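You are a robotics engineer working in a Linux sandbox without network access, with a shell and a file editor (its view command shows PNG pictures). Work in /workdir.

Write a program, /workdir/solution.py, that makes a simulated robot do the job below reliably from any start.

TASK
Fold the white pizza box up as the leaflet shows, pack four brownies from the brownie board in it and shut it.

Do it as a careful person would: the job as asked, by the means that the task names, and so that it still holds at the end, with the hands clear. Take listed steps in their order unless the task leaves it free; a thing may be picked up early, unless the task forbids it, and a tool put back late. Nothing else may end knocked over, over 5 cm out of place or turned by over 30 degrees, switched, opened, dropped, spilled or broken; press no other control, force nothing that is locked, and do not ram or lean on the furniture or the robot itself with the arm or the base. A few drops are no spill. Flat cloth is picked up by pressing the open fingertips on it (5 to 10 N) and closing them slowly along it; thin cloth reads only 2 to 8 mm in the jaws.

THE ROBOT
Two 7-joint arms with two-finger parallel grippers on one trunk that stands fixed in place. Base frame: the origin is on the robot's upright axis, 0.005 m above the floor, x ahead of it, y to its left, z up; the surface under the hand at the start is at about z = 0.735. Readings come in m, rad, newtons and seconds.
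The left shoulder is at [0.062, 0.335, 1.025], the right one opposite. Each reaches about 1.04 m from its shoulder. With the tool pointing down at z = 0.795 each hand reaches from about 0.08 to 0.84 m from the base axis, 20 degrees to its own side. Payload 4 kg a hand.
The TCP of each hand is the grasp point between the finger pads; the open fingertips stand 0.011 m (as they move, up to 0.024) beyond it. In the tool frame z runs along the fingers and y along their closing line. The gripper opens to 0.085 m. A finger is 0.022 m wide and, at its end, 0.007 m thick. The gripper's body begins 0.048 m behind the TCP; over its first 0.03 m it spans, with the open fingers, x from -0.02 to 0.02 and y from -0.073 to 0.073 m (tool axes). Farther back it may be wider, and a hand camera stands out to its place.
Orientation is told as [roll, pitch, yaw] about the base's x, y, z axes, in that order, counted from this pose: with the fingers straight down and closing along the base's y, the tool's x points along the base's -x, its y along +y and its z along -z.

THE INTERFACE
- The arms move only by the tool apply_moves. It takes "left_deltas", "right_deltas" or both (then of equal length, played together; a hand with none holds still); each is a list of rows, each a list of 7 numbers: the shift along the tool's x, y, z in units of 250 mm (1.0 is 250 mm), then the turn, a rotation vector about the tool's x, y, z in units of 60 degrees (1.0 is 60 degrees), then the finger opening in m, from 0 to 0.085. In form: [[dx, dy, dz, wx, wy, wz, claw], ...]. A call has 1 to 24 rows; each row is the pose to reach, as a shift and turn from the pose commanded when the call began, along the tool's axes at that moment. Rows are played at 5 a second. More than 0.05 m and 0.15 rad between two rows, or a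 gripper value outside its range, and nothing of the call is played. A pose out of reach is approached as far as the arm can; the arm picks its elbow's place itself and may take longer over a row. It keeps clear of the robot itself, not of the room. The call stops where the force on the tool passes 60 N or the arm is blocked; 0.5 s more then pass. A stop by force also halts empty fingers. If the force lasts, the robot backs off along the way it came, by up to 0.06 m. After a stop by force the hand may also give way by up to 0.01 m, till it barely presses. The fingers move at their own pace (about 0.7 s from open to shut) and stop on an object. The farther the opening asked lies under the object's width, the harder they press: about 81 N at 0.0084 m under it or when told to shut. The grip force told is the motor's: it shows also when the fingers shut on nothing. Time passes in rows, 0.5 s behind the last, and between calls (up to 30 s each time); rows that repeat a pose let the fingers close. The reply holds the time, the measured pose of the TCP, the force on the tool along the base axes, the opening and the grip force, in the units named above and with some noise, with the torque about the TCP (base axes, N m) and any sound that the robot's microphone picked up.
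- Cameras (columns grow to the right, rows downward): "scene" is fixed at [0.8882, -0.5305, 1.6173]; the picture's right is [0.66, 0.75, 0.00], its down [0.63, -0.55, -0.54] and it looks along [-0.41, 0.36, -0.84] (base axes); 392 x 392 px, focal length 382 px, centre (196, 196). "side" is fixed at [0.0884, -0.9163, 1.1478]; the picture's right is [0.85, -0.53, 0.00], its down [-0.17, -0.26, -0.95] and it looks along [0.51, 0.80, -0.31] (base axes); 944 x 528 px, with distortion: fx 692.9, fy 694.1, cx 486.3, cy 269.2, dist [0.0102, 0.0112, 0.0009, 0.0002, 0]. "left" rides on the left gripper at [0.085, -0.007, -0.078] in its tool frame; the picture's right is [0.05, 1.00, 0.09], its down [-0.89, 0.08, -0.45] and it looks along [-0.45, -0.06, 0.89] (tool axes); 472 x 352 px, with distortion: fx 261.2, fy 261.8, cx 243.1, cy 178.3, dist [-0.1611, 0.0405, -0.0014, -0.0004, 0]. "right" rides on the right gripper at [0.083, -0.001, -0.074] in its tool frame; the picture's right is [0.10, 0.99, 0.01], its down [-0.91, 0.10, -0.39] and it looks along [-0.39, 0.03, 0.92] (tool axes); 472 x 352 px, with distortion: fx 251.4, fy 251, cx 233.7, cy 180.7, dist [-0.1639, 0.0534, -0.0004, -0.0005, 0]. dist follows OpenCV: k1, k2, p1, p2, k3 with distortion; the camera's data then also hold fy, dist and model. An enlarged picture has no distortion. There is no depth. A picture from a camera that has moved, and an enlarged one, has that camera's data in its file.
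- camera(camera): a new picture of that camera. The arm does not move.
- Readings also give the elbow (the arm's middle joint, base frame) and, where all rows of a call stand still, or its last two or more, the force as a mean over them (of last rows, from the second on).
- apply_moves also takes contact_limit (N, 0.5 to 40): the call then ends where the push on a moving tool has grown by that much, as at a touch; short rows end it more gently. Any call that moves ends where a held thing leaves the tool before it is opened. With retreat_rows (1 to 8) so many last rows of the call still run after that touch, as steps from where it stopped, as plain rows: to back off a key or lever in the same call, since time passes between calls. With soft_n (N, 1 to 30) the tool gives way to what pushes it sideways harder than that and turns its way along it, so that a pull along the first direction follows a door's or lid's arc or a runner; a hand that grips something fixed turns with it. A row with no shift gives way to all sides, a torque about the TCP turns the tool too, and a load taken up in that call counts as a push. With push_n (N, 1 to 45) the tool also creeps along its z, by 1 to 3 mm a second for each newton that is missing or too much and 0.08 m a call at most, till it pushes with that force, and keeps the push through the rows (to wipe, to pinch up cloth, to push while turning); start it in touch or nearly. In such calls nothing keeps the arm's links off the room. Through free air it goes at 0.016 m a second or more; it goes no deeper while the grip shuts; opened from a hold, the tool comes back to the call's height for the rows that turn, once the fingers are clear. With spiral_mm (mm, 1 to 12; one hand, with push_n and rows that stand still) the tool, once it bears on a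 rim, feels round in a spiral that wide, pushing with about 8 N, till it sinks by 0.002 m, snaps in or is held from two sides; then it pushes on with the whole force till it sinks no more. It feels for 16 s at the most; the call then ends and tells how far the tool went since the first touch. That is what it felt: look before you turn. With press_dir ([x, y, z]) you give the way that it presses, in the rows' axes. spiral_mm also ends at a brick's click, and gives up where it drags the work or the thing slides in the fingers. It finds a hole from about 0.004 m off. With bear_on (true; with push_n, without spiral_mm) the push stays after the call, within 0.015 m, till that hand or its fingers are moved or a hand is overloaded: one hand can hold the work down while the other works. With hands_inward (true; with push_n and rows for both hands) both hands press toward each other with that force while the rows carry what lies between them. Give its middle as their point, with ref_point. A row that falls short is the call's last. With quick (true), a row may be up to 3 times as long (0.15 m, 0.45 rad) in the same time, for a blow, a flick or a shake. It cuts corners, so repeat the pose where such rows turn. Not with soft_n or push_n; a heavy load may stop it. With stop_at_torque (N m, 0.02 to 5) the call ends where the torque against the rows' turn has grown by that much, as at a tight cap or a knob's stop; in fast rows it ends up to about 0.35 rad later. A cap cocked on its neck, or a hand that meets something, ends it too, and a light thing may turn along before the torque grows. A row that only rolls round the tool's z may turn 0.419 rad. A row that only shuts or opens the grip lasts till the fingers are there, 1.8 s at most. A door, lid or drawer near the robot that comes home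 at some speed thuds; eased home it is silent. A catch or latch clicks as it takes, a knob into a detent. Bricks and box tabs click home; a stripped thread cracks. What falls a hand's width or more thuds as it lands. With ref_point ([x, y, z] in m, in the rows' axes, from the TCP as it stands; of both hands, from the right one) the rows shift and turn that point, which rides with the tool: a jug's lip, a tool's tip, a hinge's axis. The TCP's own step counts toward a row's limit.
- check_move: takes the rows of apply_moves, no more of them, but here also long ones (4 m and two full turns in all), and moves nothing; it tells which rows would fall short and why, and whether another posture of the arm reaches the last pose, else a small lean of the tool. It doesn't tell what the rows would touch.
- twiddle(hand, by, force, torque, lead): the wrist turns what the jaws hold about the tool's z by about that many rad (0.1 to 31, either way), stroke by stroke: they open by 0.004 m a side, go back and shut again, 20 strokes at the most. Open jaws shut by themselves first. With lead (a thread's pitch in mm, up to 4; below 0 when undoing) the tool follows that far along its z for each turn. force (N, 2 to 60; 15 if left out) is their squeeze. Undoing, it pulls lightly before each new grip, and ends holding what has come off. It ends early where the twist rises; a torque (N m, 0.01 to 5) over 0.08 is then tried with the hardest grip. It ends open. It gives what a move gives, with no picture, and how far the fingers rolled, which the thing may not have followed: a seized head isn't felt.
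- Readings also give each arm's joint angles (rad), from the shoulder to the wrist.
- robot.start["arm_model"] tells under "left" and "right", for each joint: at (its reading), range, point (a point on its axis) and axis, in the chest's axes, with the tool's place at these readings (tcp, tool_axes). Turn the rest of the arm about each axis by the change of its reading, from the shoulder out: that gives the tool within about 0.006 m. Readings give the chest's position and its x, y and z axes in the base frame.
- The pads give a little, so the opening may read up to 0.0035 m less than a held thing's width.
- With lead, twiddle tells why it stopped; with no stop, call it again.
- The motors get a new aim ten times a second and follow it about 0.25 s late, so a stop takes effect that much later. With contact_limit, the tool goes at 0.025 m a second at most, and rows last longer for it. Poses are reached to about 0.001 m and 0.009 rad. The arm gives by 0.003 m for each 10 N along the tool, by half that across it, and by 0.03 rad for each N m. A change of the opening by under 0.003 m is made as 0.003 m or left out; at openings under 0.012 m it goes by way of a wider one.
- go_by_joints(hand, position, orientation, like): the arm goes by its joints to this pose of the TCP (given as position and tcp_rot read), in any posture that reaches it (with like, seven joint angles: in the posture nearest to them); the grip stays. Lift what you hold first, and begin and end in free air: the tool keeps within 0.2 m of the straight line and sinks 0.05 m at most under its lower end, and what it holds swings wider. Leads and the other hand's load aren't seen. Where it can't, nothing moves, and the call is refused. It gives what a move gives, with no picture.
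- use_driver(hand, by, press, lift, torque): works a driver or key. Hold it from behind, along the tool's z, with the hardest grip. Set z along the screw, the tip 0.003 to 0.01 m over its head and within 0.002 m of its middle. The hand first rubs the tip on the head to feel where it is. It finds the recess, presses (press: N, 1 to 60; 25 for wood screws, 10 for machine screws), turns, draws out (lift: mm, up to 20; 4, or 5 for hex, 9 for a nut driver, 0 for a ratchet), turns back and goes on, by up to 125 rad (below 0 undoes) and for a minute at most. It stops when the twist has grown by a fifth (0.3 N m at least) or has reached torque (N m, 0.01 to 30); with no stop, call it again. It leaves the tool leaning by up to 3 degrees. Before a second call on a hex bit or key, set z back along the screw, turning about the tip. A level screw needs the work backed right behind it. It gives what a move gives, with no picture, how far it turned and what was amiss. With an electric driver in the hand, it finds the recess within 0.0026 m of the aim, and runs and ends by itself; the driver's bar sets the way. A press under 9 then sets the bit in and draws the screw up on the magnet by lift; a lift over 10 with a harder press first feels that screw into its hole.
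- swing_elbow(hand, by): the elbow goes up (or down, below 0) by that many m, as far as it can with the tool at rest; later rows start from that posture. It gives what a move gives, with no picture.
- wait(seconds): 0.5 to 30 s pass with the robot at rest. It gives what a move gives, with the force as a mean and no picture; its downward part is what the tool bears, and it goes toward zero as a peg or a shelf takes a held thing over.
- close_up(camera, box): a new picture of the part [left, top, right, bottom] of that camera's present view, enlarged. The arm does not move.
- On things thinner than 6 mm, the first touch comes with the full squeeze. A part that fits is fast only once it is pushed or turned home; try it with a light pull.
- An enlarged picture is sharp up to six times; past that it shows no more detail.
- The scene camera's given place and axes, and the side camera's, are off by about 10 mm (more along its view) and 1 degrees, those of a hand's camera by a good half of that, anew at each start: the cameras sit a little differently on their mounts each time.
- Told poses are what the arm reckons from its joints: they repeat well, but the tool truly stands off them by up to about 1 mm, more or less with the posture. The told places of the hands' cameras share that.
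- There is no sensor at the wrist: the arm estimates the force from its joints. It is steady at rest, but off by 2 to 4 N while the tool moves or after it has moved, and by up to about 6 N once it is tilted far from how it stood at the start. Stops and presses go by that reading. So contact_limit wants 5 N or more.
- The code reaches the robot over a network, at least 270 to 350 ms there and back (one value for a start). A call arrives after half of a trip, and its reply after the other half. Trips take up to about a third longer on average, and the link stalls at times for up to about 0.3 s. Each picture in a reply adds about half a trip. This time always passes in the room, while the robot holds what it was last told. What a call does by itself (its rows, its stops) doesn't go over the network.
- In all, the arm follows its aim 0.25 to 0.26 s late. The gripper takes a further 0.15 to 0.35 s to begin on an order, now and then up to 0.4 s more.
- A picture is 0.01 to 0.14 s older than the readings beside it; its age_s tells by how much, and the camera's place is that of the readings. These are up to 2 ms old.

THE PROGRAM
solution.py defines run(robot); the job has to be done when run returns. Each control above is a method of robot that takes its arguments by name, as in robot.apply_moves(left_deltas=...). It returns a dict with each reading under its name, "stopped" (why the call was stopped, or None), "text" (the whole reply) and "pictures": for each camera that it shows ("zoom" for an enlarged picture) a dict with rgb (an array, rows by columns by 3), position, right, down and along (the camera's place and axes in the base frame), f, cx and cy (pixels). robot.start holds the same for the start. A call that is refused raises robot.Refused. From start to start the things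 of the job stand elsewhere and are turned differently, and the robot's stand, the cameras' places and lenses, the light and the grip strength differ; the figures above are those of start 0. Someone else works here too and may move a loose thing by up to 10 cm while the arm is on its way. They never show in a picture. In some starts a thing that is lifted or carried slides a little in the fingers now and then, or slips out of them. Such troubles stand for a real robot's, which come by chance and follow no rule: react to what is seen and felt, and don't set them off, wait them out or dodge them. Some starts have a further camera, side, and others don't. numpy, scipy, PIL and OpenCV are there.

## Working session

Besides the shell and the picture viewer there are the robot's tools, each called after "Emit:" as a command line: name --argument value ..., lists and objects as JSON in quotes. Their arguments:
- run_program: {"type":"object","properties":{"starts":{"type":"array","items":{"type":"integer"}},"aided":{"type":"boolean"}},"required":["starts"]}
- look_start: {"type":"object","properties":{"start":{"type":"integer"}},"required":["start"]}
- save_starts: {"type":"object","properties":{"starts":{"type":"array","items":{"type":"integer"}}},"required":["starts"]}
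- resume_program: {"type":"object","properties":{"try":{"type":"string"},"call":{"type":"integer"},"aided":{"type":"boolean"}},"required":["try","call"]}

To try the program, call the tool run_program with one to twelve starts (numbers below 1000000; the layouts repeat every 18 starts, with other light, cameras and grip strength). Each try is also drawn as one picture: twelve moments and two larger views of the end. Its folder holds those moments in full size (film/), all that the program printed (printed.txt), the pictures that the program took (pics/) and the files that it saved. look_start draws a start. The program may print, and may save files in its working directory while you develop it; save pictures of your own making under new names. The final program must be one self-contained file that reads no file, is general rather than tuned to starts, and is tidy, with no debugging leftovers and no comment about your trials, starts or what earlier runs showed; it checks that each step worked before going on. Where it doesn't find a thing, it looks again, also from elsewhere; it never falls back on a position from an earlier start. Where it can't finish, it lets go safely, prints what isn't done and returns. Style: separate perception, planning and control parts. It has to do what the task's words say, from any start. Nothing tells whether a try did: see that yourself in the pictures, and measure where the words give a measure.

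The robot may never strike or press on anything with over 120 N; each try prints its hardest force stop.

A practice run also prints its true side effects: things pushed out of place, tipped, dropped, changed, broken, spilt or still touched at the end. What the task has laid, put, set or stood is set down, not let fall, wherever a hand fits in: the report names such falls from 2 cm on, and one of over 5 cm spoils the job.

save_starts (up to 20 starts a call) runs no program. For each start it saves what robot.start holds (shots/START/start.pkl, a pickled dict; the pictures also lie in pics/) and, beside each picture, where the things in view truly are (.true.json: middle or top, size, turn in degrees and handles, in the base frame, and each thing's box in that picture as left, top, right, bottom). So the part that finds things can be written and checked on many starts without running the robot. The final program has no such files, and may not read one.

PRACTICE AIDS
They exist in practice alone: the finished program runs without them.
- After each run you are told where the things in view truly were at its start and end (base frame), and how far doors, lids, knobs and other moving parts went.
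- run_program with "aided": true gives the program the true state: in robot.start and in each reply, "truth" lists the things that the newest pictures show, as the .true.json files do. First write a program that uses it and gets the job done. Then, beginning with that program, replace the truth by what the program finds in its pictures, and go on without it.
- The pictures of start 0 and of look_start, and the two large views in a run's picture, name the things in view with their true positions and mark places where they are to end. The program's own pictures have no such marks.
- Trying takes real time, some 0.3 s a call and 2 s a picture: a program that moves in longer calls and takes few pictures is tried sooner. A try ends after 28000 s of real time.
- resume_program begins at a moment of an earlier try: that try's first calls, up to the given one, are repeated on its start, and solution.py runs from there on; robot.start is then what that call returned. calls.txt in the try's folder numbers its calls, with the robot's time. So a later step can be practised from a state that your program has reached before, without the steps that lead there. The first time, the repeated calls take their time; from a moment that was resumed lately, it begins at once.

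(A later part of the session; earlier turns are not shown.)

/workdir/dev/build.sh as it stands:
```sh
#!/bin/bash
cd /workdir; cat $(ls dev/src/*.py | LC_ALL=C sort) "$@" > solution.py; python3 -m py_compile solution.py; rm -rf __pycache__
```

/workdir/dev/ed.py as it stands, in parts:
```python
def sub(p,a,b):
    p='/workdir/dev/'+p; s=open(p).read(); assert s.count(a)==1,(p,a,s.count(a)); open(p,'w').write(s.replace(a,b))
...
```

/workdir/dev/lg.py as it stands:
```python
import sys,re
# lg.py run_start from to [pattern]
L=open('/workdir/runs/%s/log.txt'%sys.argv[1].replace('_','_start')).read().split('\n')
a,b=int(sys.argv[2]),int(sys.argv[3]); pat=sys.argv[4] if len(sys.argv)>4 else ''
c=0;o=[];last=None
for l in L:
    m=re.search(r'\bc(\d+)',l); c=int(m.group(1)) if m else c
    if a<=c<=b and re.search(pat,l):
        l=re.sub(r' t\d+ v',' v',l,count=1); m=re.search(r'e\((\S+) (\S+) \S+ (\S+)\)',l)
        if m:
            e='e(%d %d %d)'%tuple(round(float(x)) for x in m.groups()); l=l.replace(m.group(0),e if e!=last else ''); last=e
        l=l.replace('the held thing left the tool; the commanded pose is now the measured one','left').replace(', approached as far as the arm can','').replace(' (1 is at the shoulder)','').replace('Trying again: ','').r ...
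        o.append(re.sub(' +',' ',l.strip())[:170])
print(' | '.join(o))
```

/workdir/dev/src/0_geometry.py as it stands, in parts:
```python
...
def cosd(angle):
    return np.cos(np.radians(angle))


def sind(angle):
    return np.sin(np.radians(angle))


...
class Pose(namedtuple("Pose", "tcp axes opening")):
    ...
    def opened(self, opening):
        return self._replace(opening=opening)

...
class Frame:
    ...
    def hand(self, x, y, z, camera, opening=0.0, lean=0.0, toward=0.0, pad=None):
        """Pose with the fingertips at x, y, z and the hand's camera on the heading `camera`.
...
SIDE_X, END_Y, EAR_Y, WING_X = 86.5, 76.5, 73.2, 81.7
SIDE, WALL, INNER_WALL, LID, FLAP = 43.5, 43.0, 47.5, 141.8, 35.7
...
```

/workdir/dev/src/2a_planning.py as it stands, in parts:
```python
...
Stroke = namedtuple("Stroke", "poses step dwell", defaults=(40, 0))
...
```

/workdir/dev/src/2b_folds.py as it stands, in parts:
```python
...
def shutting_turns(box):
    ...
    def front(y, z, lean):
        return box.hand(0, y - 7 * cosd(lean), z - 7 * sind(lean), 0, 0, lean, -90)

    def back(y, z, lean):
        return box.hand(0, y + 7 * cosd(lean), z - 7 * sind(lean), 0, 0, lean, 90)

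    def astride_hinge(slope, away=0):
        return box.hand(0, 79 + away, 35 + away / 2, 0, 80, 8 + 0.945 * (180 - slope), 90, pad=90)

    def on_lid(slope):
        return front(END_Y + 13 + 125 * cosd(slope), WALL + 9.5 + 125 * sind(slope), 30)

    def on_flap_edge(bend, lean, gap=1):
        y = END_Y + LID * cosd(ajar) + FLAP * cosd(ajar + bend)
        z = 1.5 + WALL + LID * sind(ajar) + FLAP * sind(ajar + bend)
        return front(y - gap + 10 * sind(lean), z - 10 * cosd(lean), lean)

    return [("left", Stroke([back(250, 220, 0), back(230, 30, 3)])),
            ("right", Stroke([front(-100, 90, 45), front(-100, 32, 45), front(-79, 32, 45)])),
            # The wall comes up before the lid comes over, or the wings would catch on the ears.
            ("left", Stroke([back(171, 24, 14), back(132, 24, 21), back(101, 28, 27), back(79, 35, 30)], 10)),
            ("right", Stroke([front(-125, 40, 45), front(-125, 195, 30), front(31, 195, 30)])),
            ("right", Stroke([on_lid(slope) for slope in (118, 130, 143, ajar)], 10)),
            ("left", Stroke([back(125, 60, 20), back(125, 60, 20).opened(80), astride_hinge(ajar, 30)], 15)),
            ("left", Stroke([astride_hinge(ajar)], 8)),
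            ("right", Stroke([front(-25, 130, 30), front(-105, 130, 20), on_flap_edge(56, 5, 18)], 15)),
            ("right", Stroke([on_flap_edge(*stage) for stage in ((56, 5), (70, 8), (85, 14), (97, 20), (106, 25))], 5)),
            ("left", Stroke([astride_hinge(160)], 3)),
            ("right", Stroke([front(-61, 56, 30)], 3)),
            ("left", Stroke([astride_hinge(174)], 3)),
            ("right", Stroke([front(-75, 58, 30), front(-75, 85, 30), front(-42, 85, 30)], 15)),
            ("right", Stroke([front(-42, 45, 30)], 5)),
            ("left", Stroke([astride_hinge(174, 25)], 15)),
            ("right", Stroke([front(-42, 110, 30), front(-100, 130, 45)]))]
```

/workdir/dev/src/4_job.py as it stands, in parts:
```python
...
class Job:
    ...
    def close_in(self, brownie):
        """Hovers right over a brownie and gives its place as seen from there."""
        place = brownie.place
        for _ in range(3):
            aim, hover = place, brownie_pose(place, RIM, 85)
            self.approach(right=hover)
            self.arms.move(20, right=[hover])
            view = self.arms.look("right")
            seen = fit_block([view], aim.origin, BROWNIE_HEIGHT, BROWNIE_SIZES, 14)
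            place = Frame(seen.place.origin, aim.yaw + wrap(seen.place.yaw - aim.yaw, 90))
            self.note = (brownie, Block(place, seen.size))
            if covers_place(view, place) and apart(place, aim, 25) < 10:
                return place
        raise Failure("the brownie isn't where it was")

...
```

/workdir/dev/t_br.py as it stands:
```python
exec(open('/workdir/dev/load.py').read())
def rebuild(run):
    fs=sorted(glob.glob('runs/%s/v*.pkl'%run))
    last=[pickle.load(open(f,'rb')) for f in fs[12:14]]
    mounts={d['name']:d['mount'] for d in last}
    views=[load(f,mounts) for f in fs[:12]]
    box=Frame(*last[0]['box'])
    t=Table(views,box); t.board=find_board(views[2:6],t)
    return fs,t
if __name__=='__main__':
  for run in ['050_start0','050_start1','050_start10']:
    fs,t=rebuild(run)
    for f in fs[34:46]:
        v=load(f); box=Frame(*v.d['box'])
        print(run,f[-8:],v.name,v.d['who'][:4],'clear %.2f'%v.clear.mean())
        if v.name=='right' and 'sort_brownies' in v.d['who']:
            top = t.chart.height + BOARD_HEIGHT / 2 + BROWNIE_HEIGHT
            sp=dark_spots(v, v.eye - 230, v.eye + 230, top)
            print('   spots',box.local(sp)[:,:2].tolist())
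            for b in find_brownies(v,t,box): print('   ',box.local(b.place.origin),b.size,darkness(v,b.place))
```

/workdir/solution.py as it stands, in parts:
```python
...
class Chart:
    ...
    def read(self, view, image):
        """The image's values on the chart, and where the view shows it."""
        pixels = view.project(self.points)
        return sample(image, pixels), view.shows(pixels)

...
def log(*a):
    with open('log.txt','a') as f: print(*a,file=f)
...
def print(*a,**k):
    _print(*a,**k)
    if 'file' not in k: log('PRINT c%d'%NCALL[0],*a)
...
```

```bash
cd /workdir && for s in 11 38 39 40 41 44 45 49 50 52 6; do echo "== $s"; python3 - <<EOF
import re
L=open('runs/103_start$s/log.txt').read().split('\n')
i=[k for k,l in enumerate(L) if 'play l w80' in l or 'play l w79' in l][0]
o=[]
for l in L[i-6:i+11]:
    m=re.search(r'e\((\S+) (\S+) \S+ (\S+)\)(.*)',l)
    if 'slide_to' in l: o.append(l.split()[4])
    elif m: o.append('%d%s'%(float(m.group(2)),m.group(4).rstrip()))
print(' | '.join(o))
EOF
done; grep -n "def shutting" -A45 runs/100_start0/solution.py | head -90
```

```text
== 11
501,110,740,0 | 0 | 0 | -4 BW=80 L=45 | -26 BW=50 | -26 | -53 BW=53 L=52 | -112 BW=38 L=49 LF=44 | -112 | -112 | -112 BW=41 | -112 L=46 | -112 BW=48 L=51 | -117 L=47 LF=40 | -117 | -117 BW=39 L=43 | -117
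== 38
461,183,734,-30 | 0 | 0 | -5 BW=78 L=45 | -37 BW=43 | -37 | -80 | -102 BW=41 L=49 LF=42 | -102 BW=44 | -102 | -102 | -103 | -103 BW=53 L=55 | -104 L=44 LF=32 | -104 L=49 | -104 BW=43 L=46 | -104 LF=37
== 39
462,188,735,-30 | -1 | -1 | -4 BW=78 L=49 | -26 BW=48 L=46 | -26 | -43 BW=54 L=55 LF=59 | -111 BW=35 L=52 LF=50 | -111 | -111 L=49 | -111 BW=39 | -111 | -111 BW=46 L=53 | -116 L=49 LF=38 | -116 | -116 BW=38 L=45 | -116
== 40
451,171,741,-30 | 0 | 0 | -4 BW=76 L=48 | -29 BW=44 | -29 | -65 BW=47 | -109 BW=40 | -109 | -109 | -109 | -109 | -111 BW=46 L=53 | -120 L=48 LF=43 | -120 | -120 BW=37 L=44 | -120
== 41
471,232,749,-20 | 0 | 0 | -2 BW=80 L=47 | -27 BW=46 | -27 | -49 BW=53 L=54 LF=52 | -102 BW=33 L=60 LF=44 | -102 BW=41 L=52 | -102 | -102 BW=45 | -102 | -102 BW=52 L=59 | -105 L=46 LF=32 | -105 L=50 | -105 BW=41 L=46 | -105 LF=38
== 44
458,200,739,-30 | 0 | 0 | -4 BW=79 L=46 | -24 BW=51 | -24 | -35 BW=57 L=56 LF=56 | -38 BW=45 L=74 LBE=95 LF=18 | -74 BW=50 L=66 LBE=92 LF=26 | -74 BW=55 L=63 LF=19 | -74 | -74 L=65 | -97 BW=52 | -109 BW=49 L=50 LF=16 | -109 | -109 BW=40 L=46 | -109
== 45
471,210,750,-21 | 0 | 0 | -5 BW=74 L=49 | -29 BW=44 | -29 | -50 BW=52 L=55 | -109 BW=38 L=50 | -109 | -109 | -109 BW=41 | -109 | -110 BW=46 L=54 | -119 L=49 LF=41 | -119 | -119 BW=36 L=44 | -119
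== 49
449,172,745,-30 | 0 | 0 | -3 BW=80 L=45 | -24 BW=49 | -24 | -41 BW=56 L=54 LF=58 | -106 BW=35 LF=50 | -107 BW=39 L=49 | -107 | -107 BW=42 | -107 | -107 BW=50 | -113 LF=37 | -114 | -114 BW=39 L=44 | -114
== 50
456,182,747,-29 | 0 | 0 | -5 BW=77 L=45 | -27 BW=47 | -27 | -49 BW=54 L=53 | -110 BW=37 | -110 L=49 | -110 | -110 BW=42 | -110 L=46 | -110 BW=48 L=52 | -116 L=48 LF=41 | -116 | -116 BW=38 L=43 | -116
== 52
452,177,746,-30 | 0 | 0 | -3 BW=81 L=46 | -27 BW=46 | -27 | -53 BW=52 L=52 | -111 BW=39 L=48 | -111 | -111 | -111 BW=42 | -111 L=46 | -111 BW=48 L=51 | -118 L=47 LF=42 | -118 | -118 BW=38 L=43 | -118
== 6
451,181,749,-30 | 0 | 0 | -4 BW=80 L=47 | -4 | -4 BW=83 L=71 | -4 LBE=89 RBE=89 | -4 | -4 | -4 LF=107 | -4 | -4 LF=101 | 0 L=83 LF=94 | 0 LF=90 LLW=88 RLW=87 | 0 BW=88 L=94 LF=85 | 0
1079:def shutting_turns(box):
1080-    """Strokes of both hands in turn. The left lays the lid over; one right finger tucks its flap in, the other follows on top."""
1081-    def front(y, z, lean=45):
1082-        return box.hand(0, y - 7 * cosd(lean), z - 7 * sind(lean), 0, 0, lean, -90)
1083-
1084-    def back(y, z):
1085-        return box.hand(0, y + 7, z, 0)
1086-
1087-    def outer_pad(y, z, lean=30):
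1088-        return box.hand(0, y, z, 0, 45, lean, -90, pad=-90)
1089-
1090-    def on_flap(slope, bend, lean=30):
1091-        angle = slope + bend
1092-        return outer_pad(END_Y + LID * cosd(slope) + 20 * cosd(angle) + 1.5 * sind(angle),
1093-                         1.5 + WALL + LID * sind(slope) + 20 * sind(angle) - 1.5 * cosd(angle), lean)
1094-
1095-    return [("left", Stroke([back(250, 220), back(230, 58)])),
1096-            ("right", Stroke([front(-100, 90), front(-100, 32), front(-79, 32)])),
1097-            *(("left", Stroke([back(*spot)], 10)) for spot in ((130, 58), (100, 58), (80, 60), (62, 60), (48, 57))),
1098-            ("right", Stroke([front(-125, 40), front(-125, 135, 30), outer_pad(-115, 150), on_flap(143, 50)])),
1099-            ("right", Stroke([on_flap(150, 50), on_flap(159, 50)], 10)),
1100-            ("left", Stroke([back(55, 75), back(100, 60), back(100, 30), back(79, 30)], 20)),
1101-            ("right", Stroke([on_flap(159, bend) for bend in (70, 85, 100, 112)], 5)),
1102-            ("right", Stroke([on_flap(164, 112, 25), on_flap(169, 108, 20)], 5)),
1103-            ("right", Stroke([outer_pad(y, 50, lean) for y, lean in ((-62, 17), (-62, 14), (-63, 11), (-65, 8), (-67, 5))])),
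1104-            ("right", Stroke([outer_pad(-70, 50, 0), outer_pad(-70, 49, -4), outer_pad(-70, 48, -8)], 3)),
1105-            ("left", Stroke([back(103, 35)])),
1106-            # The wrist turns over as it leans, and turns back only by the same way.
1107-            ("right", Stroke([outer_pad(-70, 110, 0), front(-100, 130)]))]
1108-
1109-
1110-# Where the box has to lie for the folds, and how the other hand holds it down.
1111-
1112-Work = namedtuple("Work", "hand parts stances")
1113-Station = namedtuple("Station", "place outline grips")
1114-
1115-
1116-def stances(spots, headings, lean=25):
1117-    return [(x, y, toward + roll, lean, toward) for (x, y), toward, roll in itertools.product(spots, headings, (0, 180))]
1118-
1119-
1120-def side_stances(side):
1121-    return stances([(-side * 40, 0)], outward(-side) + np.array([0, -30, 30, -60, 60]))
1122-
1123-
1124-def near_hand(side):
```

```bash
cd /workdir && cat dev/pt.py dev/ed.py && python3 - <<'EOF'
exec(open('dev/ed.py').read())
sub('src/2b_folds.py','''        return box.hand(0, 79 + away, 35 + away / 2, 0, 80, 8 + 0.945 * (180 - slope), 90, pad=90)

    def on_lid(slope):
        return front(END_Y + 13 + 125 * cosd(slope), WALL + 9.5 + 125 * sind(slope), 30)
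''','''        return box.hand(0, 79 + away, 35 + away / 2, 0, 65, 189 - slope, 90, pad=90)

    def on_lid(opening, lean):
        return box.hand(0, 24.5, 70.5, 0, opening, lean, 90, pad=-90)
''')
sub('src/2b_folds.py','''            ("right", Stroke([front(-125, 40, 45), front(-125, 195, 30), front(31, 195, 30)])),
            ("right", Stroke([on_lid(slope) for slope in (118, 130, 143, ajar)], 10)),
            ("left", Stroke([back(125, 60, 20), back(125, 60, 20).opened(80), astride_hinge(ajar, 30)], 15)),
            ("left", Stroke([astride_hinge(ajar)], 8)),
            ("right", Stroke([front(-25, 130, 30), front(-105, 130, 20), on_flap_edge(56, 5, 18)], 15)),
''','''            ("left", Stroke([back(79, 47, 30), back(72, 55, 28), back(55, 62, 24), on_lid(0, 20)], 6)),
            ("left", Stroke([on_lid(opening, 20) for opening in range(5, 86, 5)] + [on_lid(85, 20)] * 2
                            + [on_lid(opening, 33) for opening in (85, 80, 75, 70)] + [astride_hinge(ajar)] * 3)),
            ("right", Stroke([front(-115, 36, 45), front(-115, 80, 20), on_flap_edge(56, 5, 18)], 15)),
''')
EOF
python3 dev/pt.py 103 'play l w0.0' 17 6 | head; grep -n "locate\|play l" runs/103_start17/log.txt | tail -22 | cut -c1-60 | head -8
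```

```text
# pt.py RUN starts... : resume points at the last line that matches PATTERN
import sys,re
o=[]
for s in sys.argv[3:]:
    L=[l for l in open('/workdir/runs/%s_start%s/log.txt'%(sys.argv[1],s)) if re.search(sys.argv[2],l)]
    m=re.match(r'c(\d+) t\d+ v(\d+)',L[-1]); o.append('%s_%s:%s:%s'%(sys.argv[1],s,m.group(2),m.group(1)))
print(','.join(o))
def sub(p,a,b):
    p='/workdir/dev/'+p; s=open(p).read(); assert s.count(a)==1,(p,a,s.count(a)); open(p,'w').write(s.replace(a,b))
def between(p,a,b,new):
    p='/workdir/dev/'+p; s=open(p).read(); i=s.index(a); j=s.index(b,i); open(p,'w').write(s[:i]+new+s[j:])
103_17:113:475,103_6:91:396
98:c354 t763 v83 locate 0.99 e(0.0 0.3 0.3 -0.1) 
106:c377 t807 v90 locate 0.99 e(0.1 0.1 0.3 -0.1) 
115:c404 t857 v97 locate 0.99 e(0.1 0.2 0.3 -0.2) 
124:c431 t906 v104 locate 0.98 e(0.2 0.3 0.3 -0.2) 
127:c435 t916 v105 play l w0.0 g18 e(0.2 0.3 0.3 -0.2) 
129:c437 t921 v105 play l w0.0 g17 e(-0.4 -4.7 0.3 -0.2) BW=
132:c440 t932 v105 play l w80.4 g0 e(0.4 -45.0 0.3 -0.2) BW=
133:c441 t934 v105 play l w80.0 g0 e(-0.1 -110.5 0.3 -0.2) B
```

```bash
cd /workdir && cat > dev/pts.py <<'EOF'
# resume points just before the shutting
import sys,re
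o=[]
for s in sys.argv[2:]:
    L=open('/workdir/runs/%s_start%s/log.txt'%(sys.argv[1],s)).read().split('\n')
    i=[k for k,l in enumerate(L) if ' grip_force' in l][-1]
    l=[l for l in L[i:] if ' locate' in l][0]
    m=re.match(r'c(\d+) t\d+ v(\d+)',l); o.append('%s_%s:%s:%s'%(sys.argv[1],s,m.group(2),m.group(1)))
print(','.join(o))
EOF
P=$(python3 dev/pts.py 103 17 6 38 11 44 41); echo $P; python3 dev/resume.py $P "$(cat /tmp/sh)"
```

```text
103_17:104:431,103_6:90:390,103_38:117:472,103_11:111:436,103_44:90:370,103_41:90:378
[('103_17:104:431', 907.2), ('103_6:90:390', 814.6), ('103_38:117:472', 958.7), ('103_11:111:436', 916.6), ('103_44:90:370', 803.6), ('103_41:90:378', 822.2)]
```

Emit:
resume_program --try "103_start17" --call 431 --aided true

```text
start 17: the program ran to its end; ended at 996 s after 24 calls; force stops 0; side effects: none; picture: runs/104_start17/film.png
truly, at the start (base frame, m): white pizza box middle [0.454, 0.155, 0.74], turned -111.0 degrees; brownie middle [0.522, -0.261, 0.765], turned -175.0 degrees; white pizza box inside top [0.455, 0.154, 0.742], turned -111.0 degrees; brownie middle [0.463, -0.186, 0.765], turned -7.0 degrees; brownie middle [0.489, -0.113, 0.765], turned 64.0 degrees; brownie middle [0.583, -0.196, 0.765], turned 113.0 degrees; brownie board middle [0.517, -0.193, 0.745], turned 57.0 degrees; white pizza box front wall middle [0.362, 0.19, 0.74], turned to -0.0 degrees (shut 90.0, open 0.0); white pizza box wall top middle [0.339, 0.199, 0.74], turned to -0.0 degrees (shut 90.0, open 0.0); white pizza box left side middle [0.492, 0.256, 0.74], turned to 0.0 degrees (shut 90.0, open 0.0); white pizza box right side middle [0.415, 0.054, 0.74], turned to 0.0 degrees (shut 90.0, open 0.0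); white pizza box inner wall middle [0.316, 0.208, 0.74], turned to 0.0 degrees (shut 90.0, open 0.0); white pizza box back wall middle [0.545, 0.12, 0.74], turned to -0.0 degrees (shut 90.0, open 0.0); white pizza box left front ear middle [0.399, 0.292, 0.74], turned to -0.0 degrees (shut 90.0, open 0.0); white pizza box right front ear middle [0.321, 0.09, 0.74], turned to -0.0 degrees (shut 90.0, open 0.0); white pizza box right back ear middle [0.506, 0.019, 0.74], turned to 0.0 degrees (shut 90.0, open 0.0)
truly, at the end (base frame, m): white pizza box middle [0.464, 0.203, 0.74], turned -30.0 degrees; brownie middle [0.435, 0.227, 0.755], turned 60.0 degrees; white pizza box inside top [0.465, 0.205, 0.742], turned -30.0 degrees; brownie middle [0.498, 0.19, 0.755], turned -30.0 degrees; brownie middle [0.412, 0.184, 0.755], turned 150.0 degrees; brownie middle [0.472, 0.148, 0.755], turned 150.0 degrees; white pizza box lid flap middle [0.501, 0.265, 0.925], turned to 47.9 degrees (shut 90.0, open 0.0); white pizza box left lid wing middle [0.433, 0.313, 0.845], turned to 87.0 degrees (shut 90.0, open 0.0); white pizza box lid middle [0.513, 0.285, 0.844], turned to 47.2 degrees (shut 90.0, open 0.0); white pizza box right lid wing middle [0.576, 0.229, 0.845], turned to 86.9 degrees (shut 90.0, open 0.0); white pizza box wall top middle [0.427, 0.14, 0.783], turned to 87.2 degrees (shut 90.0, open 0.0); white pizza box right front ear middle [0.479, 0.11, 0.762], turned to 89.5 degrees (shut 90.0, open 0.0); white pizza box inner wall middle [0.429, 0.143, 0.762], turned to 91.9 degrees (shut 90.0, open 0.0); white pizza box front wall middle [0.425, 0.137, 0.762], turned to 89.3 degrees (shut 90.0, open 0.0); white pizza box left back ear middle [0.448, 0.298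, 0.762], turned to 89.9 degrees (shut 90.0, open 0.0); white pizza box right side middle [0.539, 0.159, 0.762], turned to 89.2 degrees (shut 90.0, open 0.0)
truly, parts that move: white pizza box front wall turns from 90 (shut) to 0 (open) degrees: -0 at the start, -0 to 90.7 on the way, 89.3 at the end; white pizza box wall top turns from 90 (shut) to 0 (open) degrees: -0 at the start, -0 to 97.7 on the way, 87.2 at the end; white pizza box left side turns from 90 (shut) to 0 (open) degrees: 0 at the start, 0 to 141.5 on the way, 89.3 at the end; white pizza box right side turns from 90 (shut) to 0 (open) degrees: 0 at the start, 0 to 140.7 on the way, 89.2 at the end; white pizza box inner wall turns from 90 (shut) to 0 (open) degrees: 0 at the start, 0 to 109.6 on the way, 91.9 at the end; white pizza box back wall turns from 90 (shut) to 0 (open) degrees: -0 at the start, -0.2 to 92.7 on the way, 90.6 at the end; white pizza box left front ear turns from 90 (shut) to 0 (open) degrees: -0 at the start, -14.9 to 140.1 on the way, 89.5 at the end; white pizza box right front ear turns from 90 (shut) to 0 (open) degrees: -0 at the start, -13.2 to 142.2 on the way, 89.5 at the end
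c 1 v 1
2 l 77 50 ? 88 93 w0 F5,8 e-5 | 3 l 93 48 53 ? 153 w0 F39,14 e-12 | 4 l 84 71 48 ? 89 w66 F-1,3 e-3 | 5 r 84 71 48 87 89 w65 F0,2 e-3 | 6 r 83 70 103 ? 89 w66 F-1,0 e-3 | 7 l 84 70 102 ? 89 w67 F2,10 e-3 | 8 r 84 71 92 ? 89 w67 F-2,-2 e-3 | 9 l 88 66 80 ? 89 w72 F6,16 e3 | 10 r 90 51 99 ? 90 w72 F-8,-8 e-3 | 11 r 83 70 107 ? 89 w70 F-10,5 e0 | 12 l 83 69 94 ? 89 w67 F2,3 e7 | 13 r 91 67 48 87 90 w65 F2,2 e6 | BW? L47 LF48 LLW87 RLW87 w85.0 F(1,1,1) e(-0.2 -0.3 0.3 0.5) False
BW? L47 LF48 LLW87 RLW87 w85.0 F(1,1,1) e(-0.2 -0.3 0.3 0.5)
```

```bash
cd /workdir && for s in 11 38 39 50 17 40; do echo "== $s"; python3 dev/lg.py 103_$s 250 520 'take|lift|grip_force|PRINT|!' | sed 's/e([^)]*)//g; s/PRINT c[0-9]* //g; s/ v[0-9]* / /g; s/the brownie //g' | cut -c1-1500; done
```

```text
== 11
c287 take sq2.0 (1,1,14 y0 s48.7/48 t0)  | c291 lift 7.0 g1.1(0,0,14 y0 s46.7/48 t0) | slips in the fingers. | c309 take sq1.8 (1,1,14 y0 s48.5/48 t0) | c312 lift 0.0 g0.8(1,0,25 y0 s46.7/48 t0) | c314 grip_force 0.6(0,-2,16 y0 s46.7/48 t0) | c318 grip_force 0.8(0,-2,16 y0 s46.7/48 t0) | c337 take sq1.8 (2,0,14 y0 s48.5/48 t0) | c341 lift 6.5 g0.8(2,0,14 y0 s46.7/48 t0) | slips in the fingers. | c358 take sq7.5 (0,1,14 y0 s48.7/48 t0) | c362 lift 3.5 g1.7(0,1,14 y0 s40.5/48 t0) | slips in the fingers. | c379 take sq8.4 (0,2,14 y0 s48.5/48 t0) | c382 lift 1.0 g1.0(1,1,23 y0 s40.1/48 t0) | c384 grip_force 1.9(1,-1,13 y0 s40.1/48 t0) | c402 take sq8.0 (0,0,14 y0 s48.5/48 t0) | c405 lift 0.0 g1.1(0,1,24 y0 s40.5/48 t0) | c406 grip_force 1.4(0,-1,15 y0 s40.5/48 t0) | c424 take sq8.2 (0,-1,14 y0 s48.7/48 t0) | c427 lift 0.0 g1.5(-1,0,24 y0 s40.1/48 t0) | c429 grip_force 1.3(0,-1,16 y0 s40.1/48 t0) | the lid isn't shut. | Stopped: the lid isn't shut. Not done: shutting the box.
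== 38
c315 take sq1.7 (-1,2,14 y0 s48.5/48 t0)  | c319 lift 3.5 g1.2(0,2,14 y0 s46.8/48 t0) | slips in the fingers. | c337 take sq1.7 (0,2,14 y0 s48.5/48 t0) | c340 lift 0.0 g0.0(0,1,23 y0 s46.3/48 t0) | c342 grip_force 0.3(1,0,16 y0 s46.3/48 t0) | c346 grip_force 0.3(1,0,15 y0 s46.3/48 t0) | c365 take sq1.7 (0,2,14 y0 s48.5/48 t0)  | c368 lift 0.5 g0.7(1,2,23 y0 s46.8/48 t0) | c370 grip_force 0.7(0,0,12 y0 s46.8/48 t1) | c374 grip_force 1.0(0,0,10 y0 s46.8/48 t1) | c394 take sq1.7 (1,1,14 y0 s48.5/48 t0)  | c398 lift 3.0 g1.1(1,1,14 y0 s46.8/48 t0) | slips in the fingers. | c416 take sq8.5 (0,3,14 y0 s48.5/48 t0)  | c420 lift 2.5 g0.5(0,3,14 y0 s40.0/48 t0) | slips in the fingers. | c437 take sq8.5 (1,2,15 y0 s48.5/48 t0)  | c440 lift 0.0 g1.6(1,2,23 y0 s40.0/48 t0) | c441 grip_force 2.0(0,1,16 y0 s40.0/48 t0) | c460 take sq9.2 (-1,-1,14 y0 s48.5/48 t0) | c463 lift 2.0 g1.1(0,-2,21 y0 s39.3/48 t0) | c464 grip_force 1.9(0,-4,13 y0 s39.3/48 t0) | the lid isn't shut.
== 39
c295 take sq2.6 (0,-3,12 y0 s49.0/49 t0)  | c299 lift 9.0 g2.9(1,-4,12 y0 s46.8/49 t0) | slips in the fingers. | c317 take sq3.8 (1,-3,12 y0 s49.0/49 t0) | c320 lift 0.5 g1.2(0,-4,21 y0 s45.2/49 t0) | c322 grip_force 1.1(0,-6,11 y0 s45.2/49 t0) | c341 take sq3.4 (0,-3,12 y0 s49.0/49 t0) | c344 lift 2.0 g1.1(0,-3,19 y0 s46.0/49 t0) | c346 grip_force 0.9(-1,-4,7 y0 s45.6/49 t0) | c365 take sq1.8 (0,-4,12 y1 s49.0/49 t0) | c369 lift 9.0 g4.9(1,-3,12 y0 s37.8/49 t0) | slips in the fingers. | c386 take sq9.1 (0,-3,12 y0 s48.5/49 t0) | c389 lift 0.0 g3.4(1,-3,21 y0 s38.6/49 t0) | c391 grip_force 3.6(0,-6,12 y0 s38.6/49 t0) | c409 take sq8.1 (1,-3,12 y0 s48.7/49 t0) | c413 lift 9.0 g0.6(0,-3,12 y0 s40.2/49 t0) | slips in the fingers. | c430 take sq8.4 (0,-3,12 y0 s49.0/49 t0) | c434 lift 9.0 g2.0(1,-3,12 y0 s40.6/49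 t0) | slips in the fingers. | c451 take sq9.6 (1,-2,12 y0 s49.0/49 t0) | c454 lift 2.0 g0.5(0,-2,19 y0 s39.8/49 t0) | c456 grip_force 1.0(0,-4,6 y0 s39.8/49 t1) | the lid isn't shut.
== 50
c291 take sq3.7 (0,0,13 y0 s50.1/50 t0)  | c295 lift 9.0 g2.6(1,-1,13 y0 s47.6/50 t0) | slips in the fingers. | ! c312 stopped in row 1 (right hand): left | c314 take sq2.1 (-1,-1,13 y0 s50.1/50 t0) | c318 lift 5.5 g2.8(0,-1,13 y0 s48.0/50 t0) | slips in the fingers. | c335 take sq8.8 (0,0,13 y0 s50.1/50 t0) | c338 lift 0.0 g1.2(-1,-1,23 y0 s41.3/50 t0) | c340 grip_force 1.3(0,-3,13 y0 s41.3/50 t0) | c358 take sq9.9 (0,-1,13 y0 s49.9/50 t0) | c361 lift 0.0 g1.4(0,-2,23 y0 s40.0/50 t0) | c363 grip_force 1.2(0,-3,12 y0 s40.0/50 t0) | c381 take sq8.6 (0,0,14 y0 s49.9/50 t0) | c385 lift 4.0 g2.8(0,0,13 y0 s41.3/50 t0) | slips in the fingers. | c402 take sq7.9 (0,2,13 y0 s49.9/50 t0) | c406 lift 3.5 g0.8(0,2,13 y0 s43.2/50 t0) | slips in the fingers. | c423 take sq9.1 (1,3,13 y0 s49.9/50 t0) | c427 lift 3.0 g1.4(0,3,13 y0 s40.8/50 t0) | slips in the fingers. | c444 take sq10.7 (0,2,13 y0 s49.9/50 t0) | c447 lift 1.0 g1.7(1,3,22 y0 s38.8/50 t0) | c448 grip_force 0.7(0,1,10 y0 s38.8/50 t1) | c452 grip_force 1.0(0,1,10 y0 s38.8/50 t0) | c470 take sq9.5 (1,-2,13 y0 s49.9/50 t0) | c473 lift 0.0 g1.5(1,-2,23 y0 s40.0/50 t0) | c475 grip_force 1.5(0,-3,13 y0 s40.4/50 t0) | the lid isn't shut.
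== 17
c292 take sq3.1 (0,1,15 y-1 s48.7/48 t0)  | c295 lift 0.0 g0.7(-1,1,25 y-1 s45.6/48 t0) | c297 grip_force 0.6(0,-1,17 y0 s45.6/48 t0) | c301 grip_force 0.4(0,-1,16 y0 s45.6/48 t0) | ! c320 stopped in row 1 (right hand): left | c321 take sq1.7 (1,1,15 y0 s48.5/48 t0) | c325 lift 8.0 g3.5(1,1,15 y0 s47.7/48 t0) | slips in the fingers. | ! c343 stopped in row 1 (right hand): left | c344 take sq1.7 (0,0,15 y0 s49.0/48 t0) | c348 lift 2.5 g2.3(0,0,15 y0 s47.7/48 t0) | slips in the fingers. | c365 take sq8.3 (0,1,15 y0 s49.0/48 t0) | c368 lift 0.0 g0.9(0,1,25 y0 s40.3/48 t0) | c370 grip_force 1.1(0,-2,15 y0 s40.7/48 t0) | c388 take sq8.3 (0,1,15 y0 s49.0/48 t0) | c391 lift 0.0 g1.1(0,1,25 y0 s40.7/48 t0) | c393 grip_force 0.7(0,-1,15 y0 s40.7/48 t0) | c397 grip_force 1.1(0,-1,15 y0 s40.7/48 t0) | c415 take sq8.7 (0,1,15 y0 s49.0/48 t0) | c418 lift 0.0 g1.0(-1,1,25 y0 s40.3/48 t0) | c420 grip_force 0.8(0,-1,15 y0 s40.3/48 t0) | c424 grip_force 1.0(0,-1,15 y0 s40.3/48 t0) | the lid isn't shut. | Stopped: the lid isn't shut. Not done: shutting the box.
== 40
c290 take sq2.1 (0,-1,13 y0 s45.3/45 t0)  | c293 lift 0.0 g0.9(0,-1,23 y0 s43.2/45 t0) | c295 grip_force 1.1(0,-3,11 y0 s43.2/45 t1) | c314 take sq1.7 (1,-1,13 y0 s45.3/45 t0) | c318 lift 2.5 g2.0(1,-1,13 y0 s43.9/45 t0) | slips in the fingers. | c336 take sq1.7 (0,-1,13 y0 s45.3/45 t0) | c340 lift 3.0 g1.9(1,-1,13 y0 s43.9/45 t0) | slips in the fingers. | isn't where it was. | c378 take sq6.9 (0,0,13 y0 s45.3/45 t0) | c381 lift 0.0 g2.8(0,-1,23 y0 s38.4/45 t0) | c383 grip_force 3.0(0,-3,16 y0 s38.4/45 t0) | c401 take sq8.1 (0,0,13 y0 s45.3/45 t0) | c404 lift 0.5 g4.0(0,0,22 y0 s37.2/45 t0) | c406 grip_force 4.4(0,-2,16 y0 s37.2/45 t0) | c424 take sq6.9 (1,-1,13 y0 s45.3/45 t0) | c427 lift 0.0 g2.7(1,0,22 y0 s38.0/45 t0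) | c429 grip_force 2.9(0,-2,14 y0 s38.0/45 t0) | the lid isn't shut. | Stopped: the lid isn't shut. Not done: shutting the box.
```

```bash
cd /workdir && python3 - <<'EOF'
exec(open('dev/ed.py').read())
sub('src/2b_folds.py','''            ("left", Stroke([back(171, 24, 14), back(132, 24, 21), back(101, 28, 27), back(79, 35, 30)], 10)),
            ("left", Stroke([back(79, 47, 30), back(72, 55, 28), back(55, 62, 24), on_lid(0, 20)], 6)),
''','''            ("left", Stroke([back(171, 44, 14), back(132, 46, 22), back(110, 48, 28), back(90, 56, 30), back(70, 59, 30)], 8)),
            ("left", Stroke([back(63, 54.5, 22), on_lid(0, 20)], 6)),
''')
sub('src/2b_folds.py','[front(-100, 90, 45), front(-100, 32, 45), front(-79, 32, 45)]','[front(-100, 90, 45), front(-100, 32, 50), front(-79, 32, 50)]')
sub('src/2b_folds.py','back(230, 30, 3)','back(230, 44, 3)')
sub('src/2b_folds.py','front(-115, 36, 45)','front(-125, 36, 50)')
sub('src/2b_folds.py','front(-115, 80, 20)','front(-125, 76, 20)')
EOF
python3 dev/resume.py $(python3 dev/pts.py 103 17 6 38 11 44 41) "$(cat /tmp/sh)" >/dev/null; ls runs/103_start11 | grep -v pkl; sed -n 354,366p runs/103_start11/calls.txt | cut -c1-200
```

```text
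calls.txt
film
film.png
log.txt
pics
printed.txt
solution.py
354 758.5 s camera
355 760.1 s apply_moves
356 762.8 s apply_moves
357 764.4 s apply_moves
358 767.4 s apply_moves
359 767.7 s camera
360 772.8 s apply_moves
361 773.1 s camera
362 775.3 s apply_moves
363 776.7 s apply_moves
364 778.1 s apply_moves
365 780.1 s apply_moves
366 783.9 s apply_moves
```

Emit:
resume_program --try "103_start17" --call 431 --aided true

```text
start 17: the program ran to its end; ended at 996 s after 24 calls; force stops 0; side effects: none; picture: runs/105_start17/film.png
truly, at the start (base frame, m): white pizza box middle [0.454, 0.155, 0.74], turned -111.0 degrees; brownie middle [0.522, -0.261, 0.765], turned -175.0 degrees; white pizza box inside top [0.455, 0.154, 0.742], turned -111.0 degrees; brownie middle [0.463, -0.186, 0.765], turned -7.0 degrees; brownie middle [0.489, -0.113, 0.765], turned 64.0 degrees; brownie middle [0.583, -0.196, 0.765], turned 113.0 degrees; brownie board middle [0.517, -0.193, 0.745], turned 57.0 degrees; white pizza box front wall middle [0.362, 0.19, 0.74], turned to -0.0 degrees (shut 90.0, open 0.0); white pizza box wall top middle [0.339, 0.199, 0.74], turned to -0.0 degrees (shut 90.0, open 0.0); white pizza box left side middle [0.492, 0.256, 0.74], turned to 0.0 degrees (shut 90.0, open 0.0); white pizza box right side middle [0.415, 0.054, 0.74], turned to 0.0 degrees (shut 90.0, open 0.0); white pizza box inner wall middle [0.316, 0.208, 0.74], turned to 0.0 degrees (shut 90.0, open 0.0); white pizza box back wall middle [0.545, 0.12, 0.74], turned to -0.0 degrees (shut 90.0, open 0.0); white pizza box left front ear middle [0.399, 0.292, 0.74], turned to -0.0 degrees (shut 90.0, open 0.0); white pizza box right front ear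 middle [0.321, 0.09, 0.74], turned to -0.0 degrees (shut 90.0, open 0.0); white pizza box right back ear middle [0.506, 0.019, 0.74], turned to 0.0 degrees (shut 90.0, open 0.0)
truly, at the end (base frame, m): white pizza box middle [0.464, 0.204, 0.74], turned -30.0 degrees; brownie middle [0.451, 0.254, 0.755], turned 59.0 degrees; white pizza box inside top [0.464, 0.205, 0.742], turned -30.0 degrees; brownie middle [0.513, 0.219, 0.755], turned -30.0 degrees; brownie middle [0.422, 0.203, 0.755], turned 149.0 degrees; brownie middle [0.483, 0.167, 0.755], turned 149.0 degrees; white pizza box lid flap middle [0.504, 0.273, 0.925], turned to 47.6 degrees (shut 90.0, open 0.0); white pizza box left lid wing middle [0.435, 0.317, 0.845], turned to 87.9 degrees (shut 90.0, open 0.0); white pizza box lid middle [0.514, 0.29, 0.843], turned to 46.8 degrees (shut 90.0, open 0.0); white pizza box wall top middle [0.426, 0.14, 0.783], turned to 87.2 degrees (shut 90.0, open 0.0); white pizza box right lid wing middle [0.577, 0.234, 0.845], turned to 88.9 degrees (shut 90.0, open 0.0); white pizza box inner wall middle [0.428, 0.144, 0.762], turned to 91.9 degrees (shut 90.0, open 0.0); white pizza box front wall middle [0.425, 0.137, 0.762], turned to 89.3 degrees (shut 90.0, open 0.0); white pizza box right side middle [0.538, 0.16, 0.762], turned to 89.4 degrees (shut 90.0, open 0.0); white pizza box left back ear middle [0.447, 0.299, 0.762], turned to 89.3 degrees (shut 90.0, open 0.0); white pizza box back wall middle [0.51, 0.282, 0.756], turned to 47.8 degrees (shut 90.0, open 0.0)
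truly, parts that move: white pizza box front wall turns from 90 (shut) to 0 (open) degrees: -0 at the start, -0 to 89.3 on the way, 89.3 at the end; white pizza box wall top turns from 90 (shut) to 0 (open) degrees: -0 at the start, -0 to 87.2 on the way, 87.2 at the end; white pizza box left side turns from 90 (shut) to 0 (open) degrees: 0 at the start, 0 to 89.5 on the way, 89.5 at the end; white pizza box right side turns from 90 (shut) to 0 (open) degrees: 0 at the start, 0 to 89.4 on the way, 89.4 at the end; white pizza box inner wall turns from 90 (shut) to 0 (open) degrees: 0 at the start, 0 to 91.9 on the way, 91.9 at the end; white pizza box back wall turns from 90 (shut) to 0 (open) degrees: -0 at the start, -0 to 89.7 on the way, 47.8 at the end; white pizza box left front ear turns from 90 (shut) to 0 (open) degrees: -0 at the start, -0 to 89.5 on the way, 89.5 at the end; white pizza box right front ear turns from 90 (shut) to 0 (open) degrees: -0 at the start, -0 to -0 on the way, -0 at the end
c 1 v 1
2 l 74 58 ? 88 93 w0 F1,2 e-3 | 3 l 86 69 49 88 ? w0 F1,1 e-3 | 4 l 84 71 49 88 89 w65 F0,1 e-3 | 5 r 84 71 49 88 89 w65 F1,0 e-3 | 6 r 83 69 102 88 89 w66 F-3,0 e-3 | 7 l 83 70 101 88 89 w67 F4,11 e-3 | 8 r 84 71 90 88 89 w67 F-3,0 e-3 | 9 l 85 68 77 88 89 w72 F6,11 e2 | 10 r 80 62 86 88 89 w71 F-10,-8 e-5 | 11 r 83 69 108 88 89 w70 F-10,5 e-0 | 12 l 83 69 93 88 89 w66 F1,0 e7 | 13 r 90 67 47 88 90 w64 F1,2 e7 | BW48 L47 LF48 LLW88 RLW89 w85.0 F(0,-1,0) e(0.4 0.5 0.3 0.5) False
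BW48 L47 LF48 LLW88 RLW89 w85.0 F(0,-1,0) e(0.4 0.5 0.3 0.5)
```

Emit:
resume_program --try "103_start11" --call 436 --aided true

```text
start 11: the program ran to its end; ended at 998 s after 24 calls; force stops 0; side effects: brownie broken; picture: runs/106_start11/film.png
truly, at the start (base frame, m): white pizza box middle [0.527, 0.032, 0.742], turned 26.0 degrees; brownie middle [0.477, -0.361, 0.766], turned -20.0 degrees; white pizza box inside top [0.526, 0.033, 0.743], turned 26.0 degrees; brownie middle [0.578, -0.209, 0.766], turned -111.0 degrees; brownie middle [0.563, -0.355, 0.766], turned -153.0 degrees; brownie middle [0.473, -0.244, 0.766], turned 117.0 degrees; white pizza box back wall middle [0.484, 0.12, 0.742], turned to -0.0 degrees (shut 90.0, open 0.0); white pizza box right back ear middle [0.582, 0.166, 0.742], turned to 0.0 degrees (shut 90.0, open 0.0); white pizza box right side middle [0.624, 0.079, 0.742], turned to 0.0 degrees (shut 90.0, open 0.0); white pizza box lid middle [0.444, 0.204, 0.742], turned to 0.0 degrees (shut 90.0, open 0.0); brownie board middle [0.518, -0.29, 0.746], turned -174.0 degrees; white pizza box right lid wing middle [0.532, 0.249, 0.742], turned to 0.0 degrees (shut 90.0, open 0.0); white pizza box left back ear middle [0.387, 0.073, 0.742], turned to 0.0 degrees (shut 90.0, open 0.0); white pizza box left side middle [0.429, -0.015, 0.742], turned to 0.0 degrees (shut 90.0, open 0.0); white pizza box front wall middle [0.569, -0.057, 0.742], turned to -0.0 degrees (shut 90.0, open 0.0); white pizza box right front ear middle [0.668, -0.012, 0.742], turned to -0.0 degrees (shut 90.0, open 0.0)
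truly, at the end (base frame, m): white pizza box middle [0.501, 0.116, 0.742], turned 0.0 degrees; brownie middle [0.467, 0.153, 0.757], turned -91.0 degrees; white pizza box inside top [0.501, 0.118, 0.743], turned 0.0 degrees; brownie middle [0.537, 0.155, 0.757], turned 0.0 degrees; brownie middle [0.466, 0.095, 0.757], turned 90.0 degrees; brownie middle [0.536, 0.094, 0.757], turned 180.0 degrees; white pizza box lid flap middle [0.501, 0.217, 0.927], turned to 47.5 degrees (shut 90.0, open 0.0); white pizza box lid middle [0.501, 0.226, 0.843], turned to 43.6 degrees (shut 90.0, open 0.0); white pizza box left lid wing middle [0.419, 0.211, 0.847], turned to 90.3 degrees (shut 90.0, open 0.0); white pizza box right lid wing middle [0.583, 0.21, 0.847], turned to 90.3 degrees (shut 90.0, open 0.0); white pizza box wall top middle [0.5, 0.042, 0.786], turned to 80.7 degrees (shut 90.0, open 0.0); white pizza box inner wall middle [0.5, 0.046, 0.765], turned to 98.2 degrees (shut 90.0, open 0.0); white pizza box front wall middle [0.5, 0.039, 0.764], turned to 89.4 degrees (shut 90.0, open 0.0); white pizza box right front ear middle [0.56, 0.042, 0.764], turned to 89.5 degrees (shut 90.0, open 0.0); white pizza box left front ear middle [0.44, 0.043, 0.764], turned to 89.5 degrees (shut 90.0, open 0.0); white pizza box back wall middle [0.501, 0.208, 0.757], turned to 44.1 degrees (shut 90.0, open 0.0)
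truly, parts that move: white pizza box back wall turns from 90 (shut) to 0 (open) degrees: -0 at the start, -0.1 to 86.9 on the way, 44.1 at the end; white pizza box right back ear turns from 90 (shut) to 0 (open) degrees: 0 at the start, -11 to 172 on the way, 89.6 at the end; white pizza box right side turns from 90 (shut) to 0 (open) degrees: 0 at the start, 0 to 139.6 on the way, 88.6 at the end; white pizza box lid turns from 90 (shut) to 0 (open) degrees: 0 at the start, 0 to 82.8 on the way, 43.6 at the end; white pizza box right lid wing turns from 90 (shut) to 0 (open) degrees: 0 at the start, 0 to 172 on the way, 90.3 at the end; white pizza box left back ear turns from 90 (shut) to 0 (open) degrees: 0 at the start, -14 to 172 on the way, 89.6 at the end; white pizza box left side turns from 90 (shut) to 0 (open) degrees: 0 at the start, 0 to 141.1 on the way, 88.6 at the end; white pizza box front wall turns from 90 (shut) to 0 (open) degrees: -0 at the start, -0 to 91.8 on the way, 89.4 at the end
c 1 v 1
2 l 77 52 ? 92 93 w0 F1,-1 e-3 | 3 l 87 67 49 92 ? w0 F1,-1 e-3 | 4 l 84 71 49 ? 89 w65 F0,-1 e-3 | 5 r 84 71 49 91 89 w65 F-1,0 e-3 | 6 r 83 69 102 ? 89 w66 F-5,-2 e-3 | 7 l 83 70 102 ? 89 w67 F2,8 e-3 | 8 r 84 71 90 ? 89 w66 F-2,-4 e-3 | 9 l 83 69 82 ? 89 w69 F4,6 e-3 | 10 r 83 60 87 ? 89 w69 F-11,-10 e-4 | 11 r 83 70 108 ? 89 w69 F-10,5 e-2 | 12 l 83 69 93 ? 89 w66 F0,-1 e6 | 13 r 80 63 47 90 90 w67 F0,0 e6 | BW44 L44 LF48 LLW90 RLW90 w85.0 F(-2,0,-1) e(0.5 0.1 0.2 0.4) False
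BW44 L44 LF48 LLW90 RLW90 w85.0 F(-2,0,-1) e(0.5 0.1 0.2 0.4)
```

```bash
cd /workdir && cat runs/101_start2/printed.txt runs/102_start15/printed.txt | cut -c1-900; grep -l "F-\?[0-9]*,-\?[0-9]* e-\?[0-9]* |" runs/*/printed.txt | tail -8; ls runs/106_start11/film
```

```text
Trying again: the brownie slips in the fingers.
Trying again: the brownie slips in the fingers.
c 144 v 46
2 l 82 44 ? ? 92 w0 F4,4 e-3 | 3 r 83 44 49 94 92 w0 F-2,-3 e-4 | 4 r 83 67 69 94 92 w0 F-14,22 e-4 | 5 l 84 72 51 95 89 w80 F1,1 e7 | 6 l 91 66 49 94 90 w80 F2,1 e2 | 7 r 91 66 49 94 90 w80 F0,1 e2 | 8 r 86 69 103 ? 90 w81 F-5,-4 e2 | 9 l 87 70 104 ? 90 w81 F6,10 e2 | 10 r 89 71 100 ? 90 w80 F-1,-3 e2 | 11 l 87 86 91 ? 90 w80 F3,3 e1 | 12 r 88 85 92 94 90 w80 F-1,-1 e1 | 13 r 89 93 87 ? 91 w80 F1,2 e0 | 14 l 89 93 87 ? 91 w80 F-1,0 e0 | 15 r 88 94 ? 94 89 w80 F2,-3 e0 | BW88 L94 LF86 LLW? RLW92 w85.0 F(1,1,1) e(-0.3 -0.5 0.5 -0.2) True
BW88 L94 LF86 LLW94 RLW92 w85.0 F(1,1,-1) e(-0.3 -0.5 0.5 -0.2)
c 101 v 32
2 l 81 46 ? 94 93 w0 F5,2 e-4 | 3 r 82 46 50 94 93 w0 F0,-1 e-4 | 4 r 84 72 50 94 92 w0 F3,2 e-4 | 5 l 84 72 50 94 90 w80 F-1,1 e-4 | 6 l 84 72 50 94 90 w80 F-1,1 e-4 | 7 r 84 72 50 94 90 w80 F2,2 e-4 | 8 r 84 70 107 ? 89 w81 F-3,-2 e-4 | 9 l 84 72 108 ? 89 w82 F3,12 e-4 | 10 r 84 73 100 ? 89 w81 F-1,-3 e-4 | 11 l 86 83 105 ? 89 w82 F-1,11 e-3 | 12 r 86 85 90 91 89 w81 F0,-1 e-3 | 13 r 87 95 85 ? 90 w80 F-3,5 e-3 | 14 l 87 95 84 ? 90 w80 F-1,0 e-3 | 15 r 87 95 ? 90 90 w80 F2,-3 e-3 | BW87 L95 LF84 LLW? RLW89 w84.8 F(1,0,0) e(1.3 -0.9 0.4 0.3) True
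BW87 L95 LF84 LLW90 RLW89 w84.8 F(-1,-2,0) e(1.3 -0.9 0.4 0.3)
runs/101_start2/printed.txt
runs/102_start15/printed.txt
runs/104_start17/printed.txt
runs/105_start17/printed.txt
runs/106_start11/printed.txt
00_0s.png
01_47s.png
02_75s.png
03_123s.png
04_175s.png
05_225s.png
06_319s.png
07_398s.png
08_563s.png
09_777s.png
10_864s.png
11_998s.png
```

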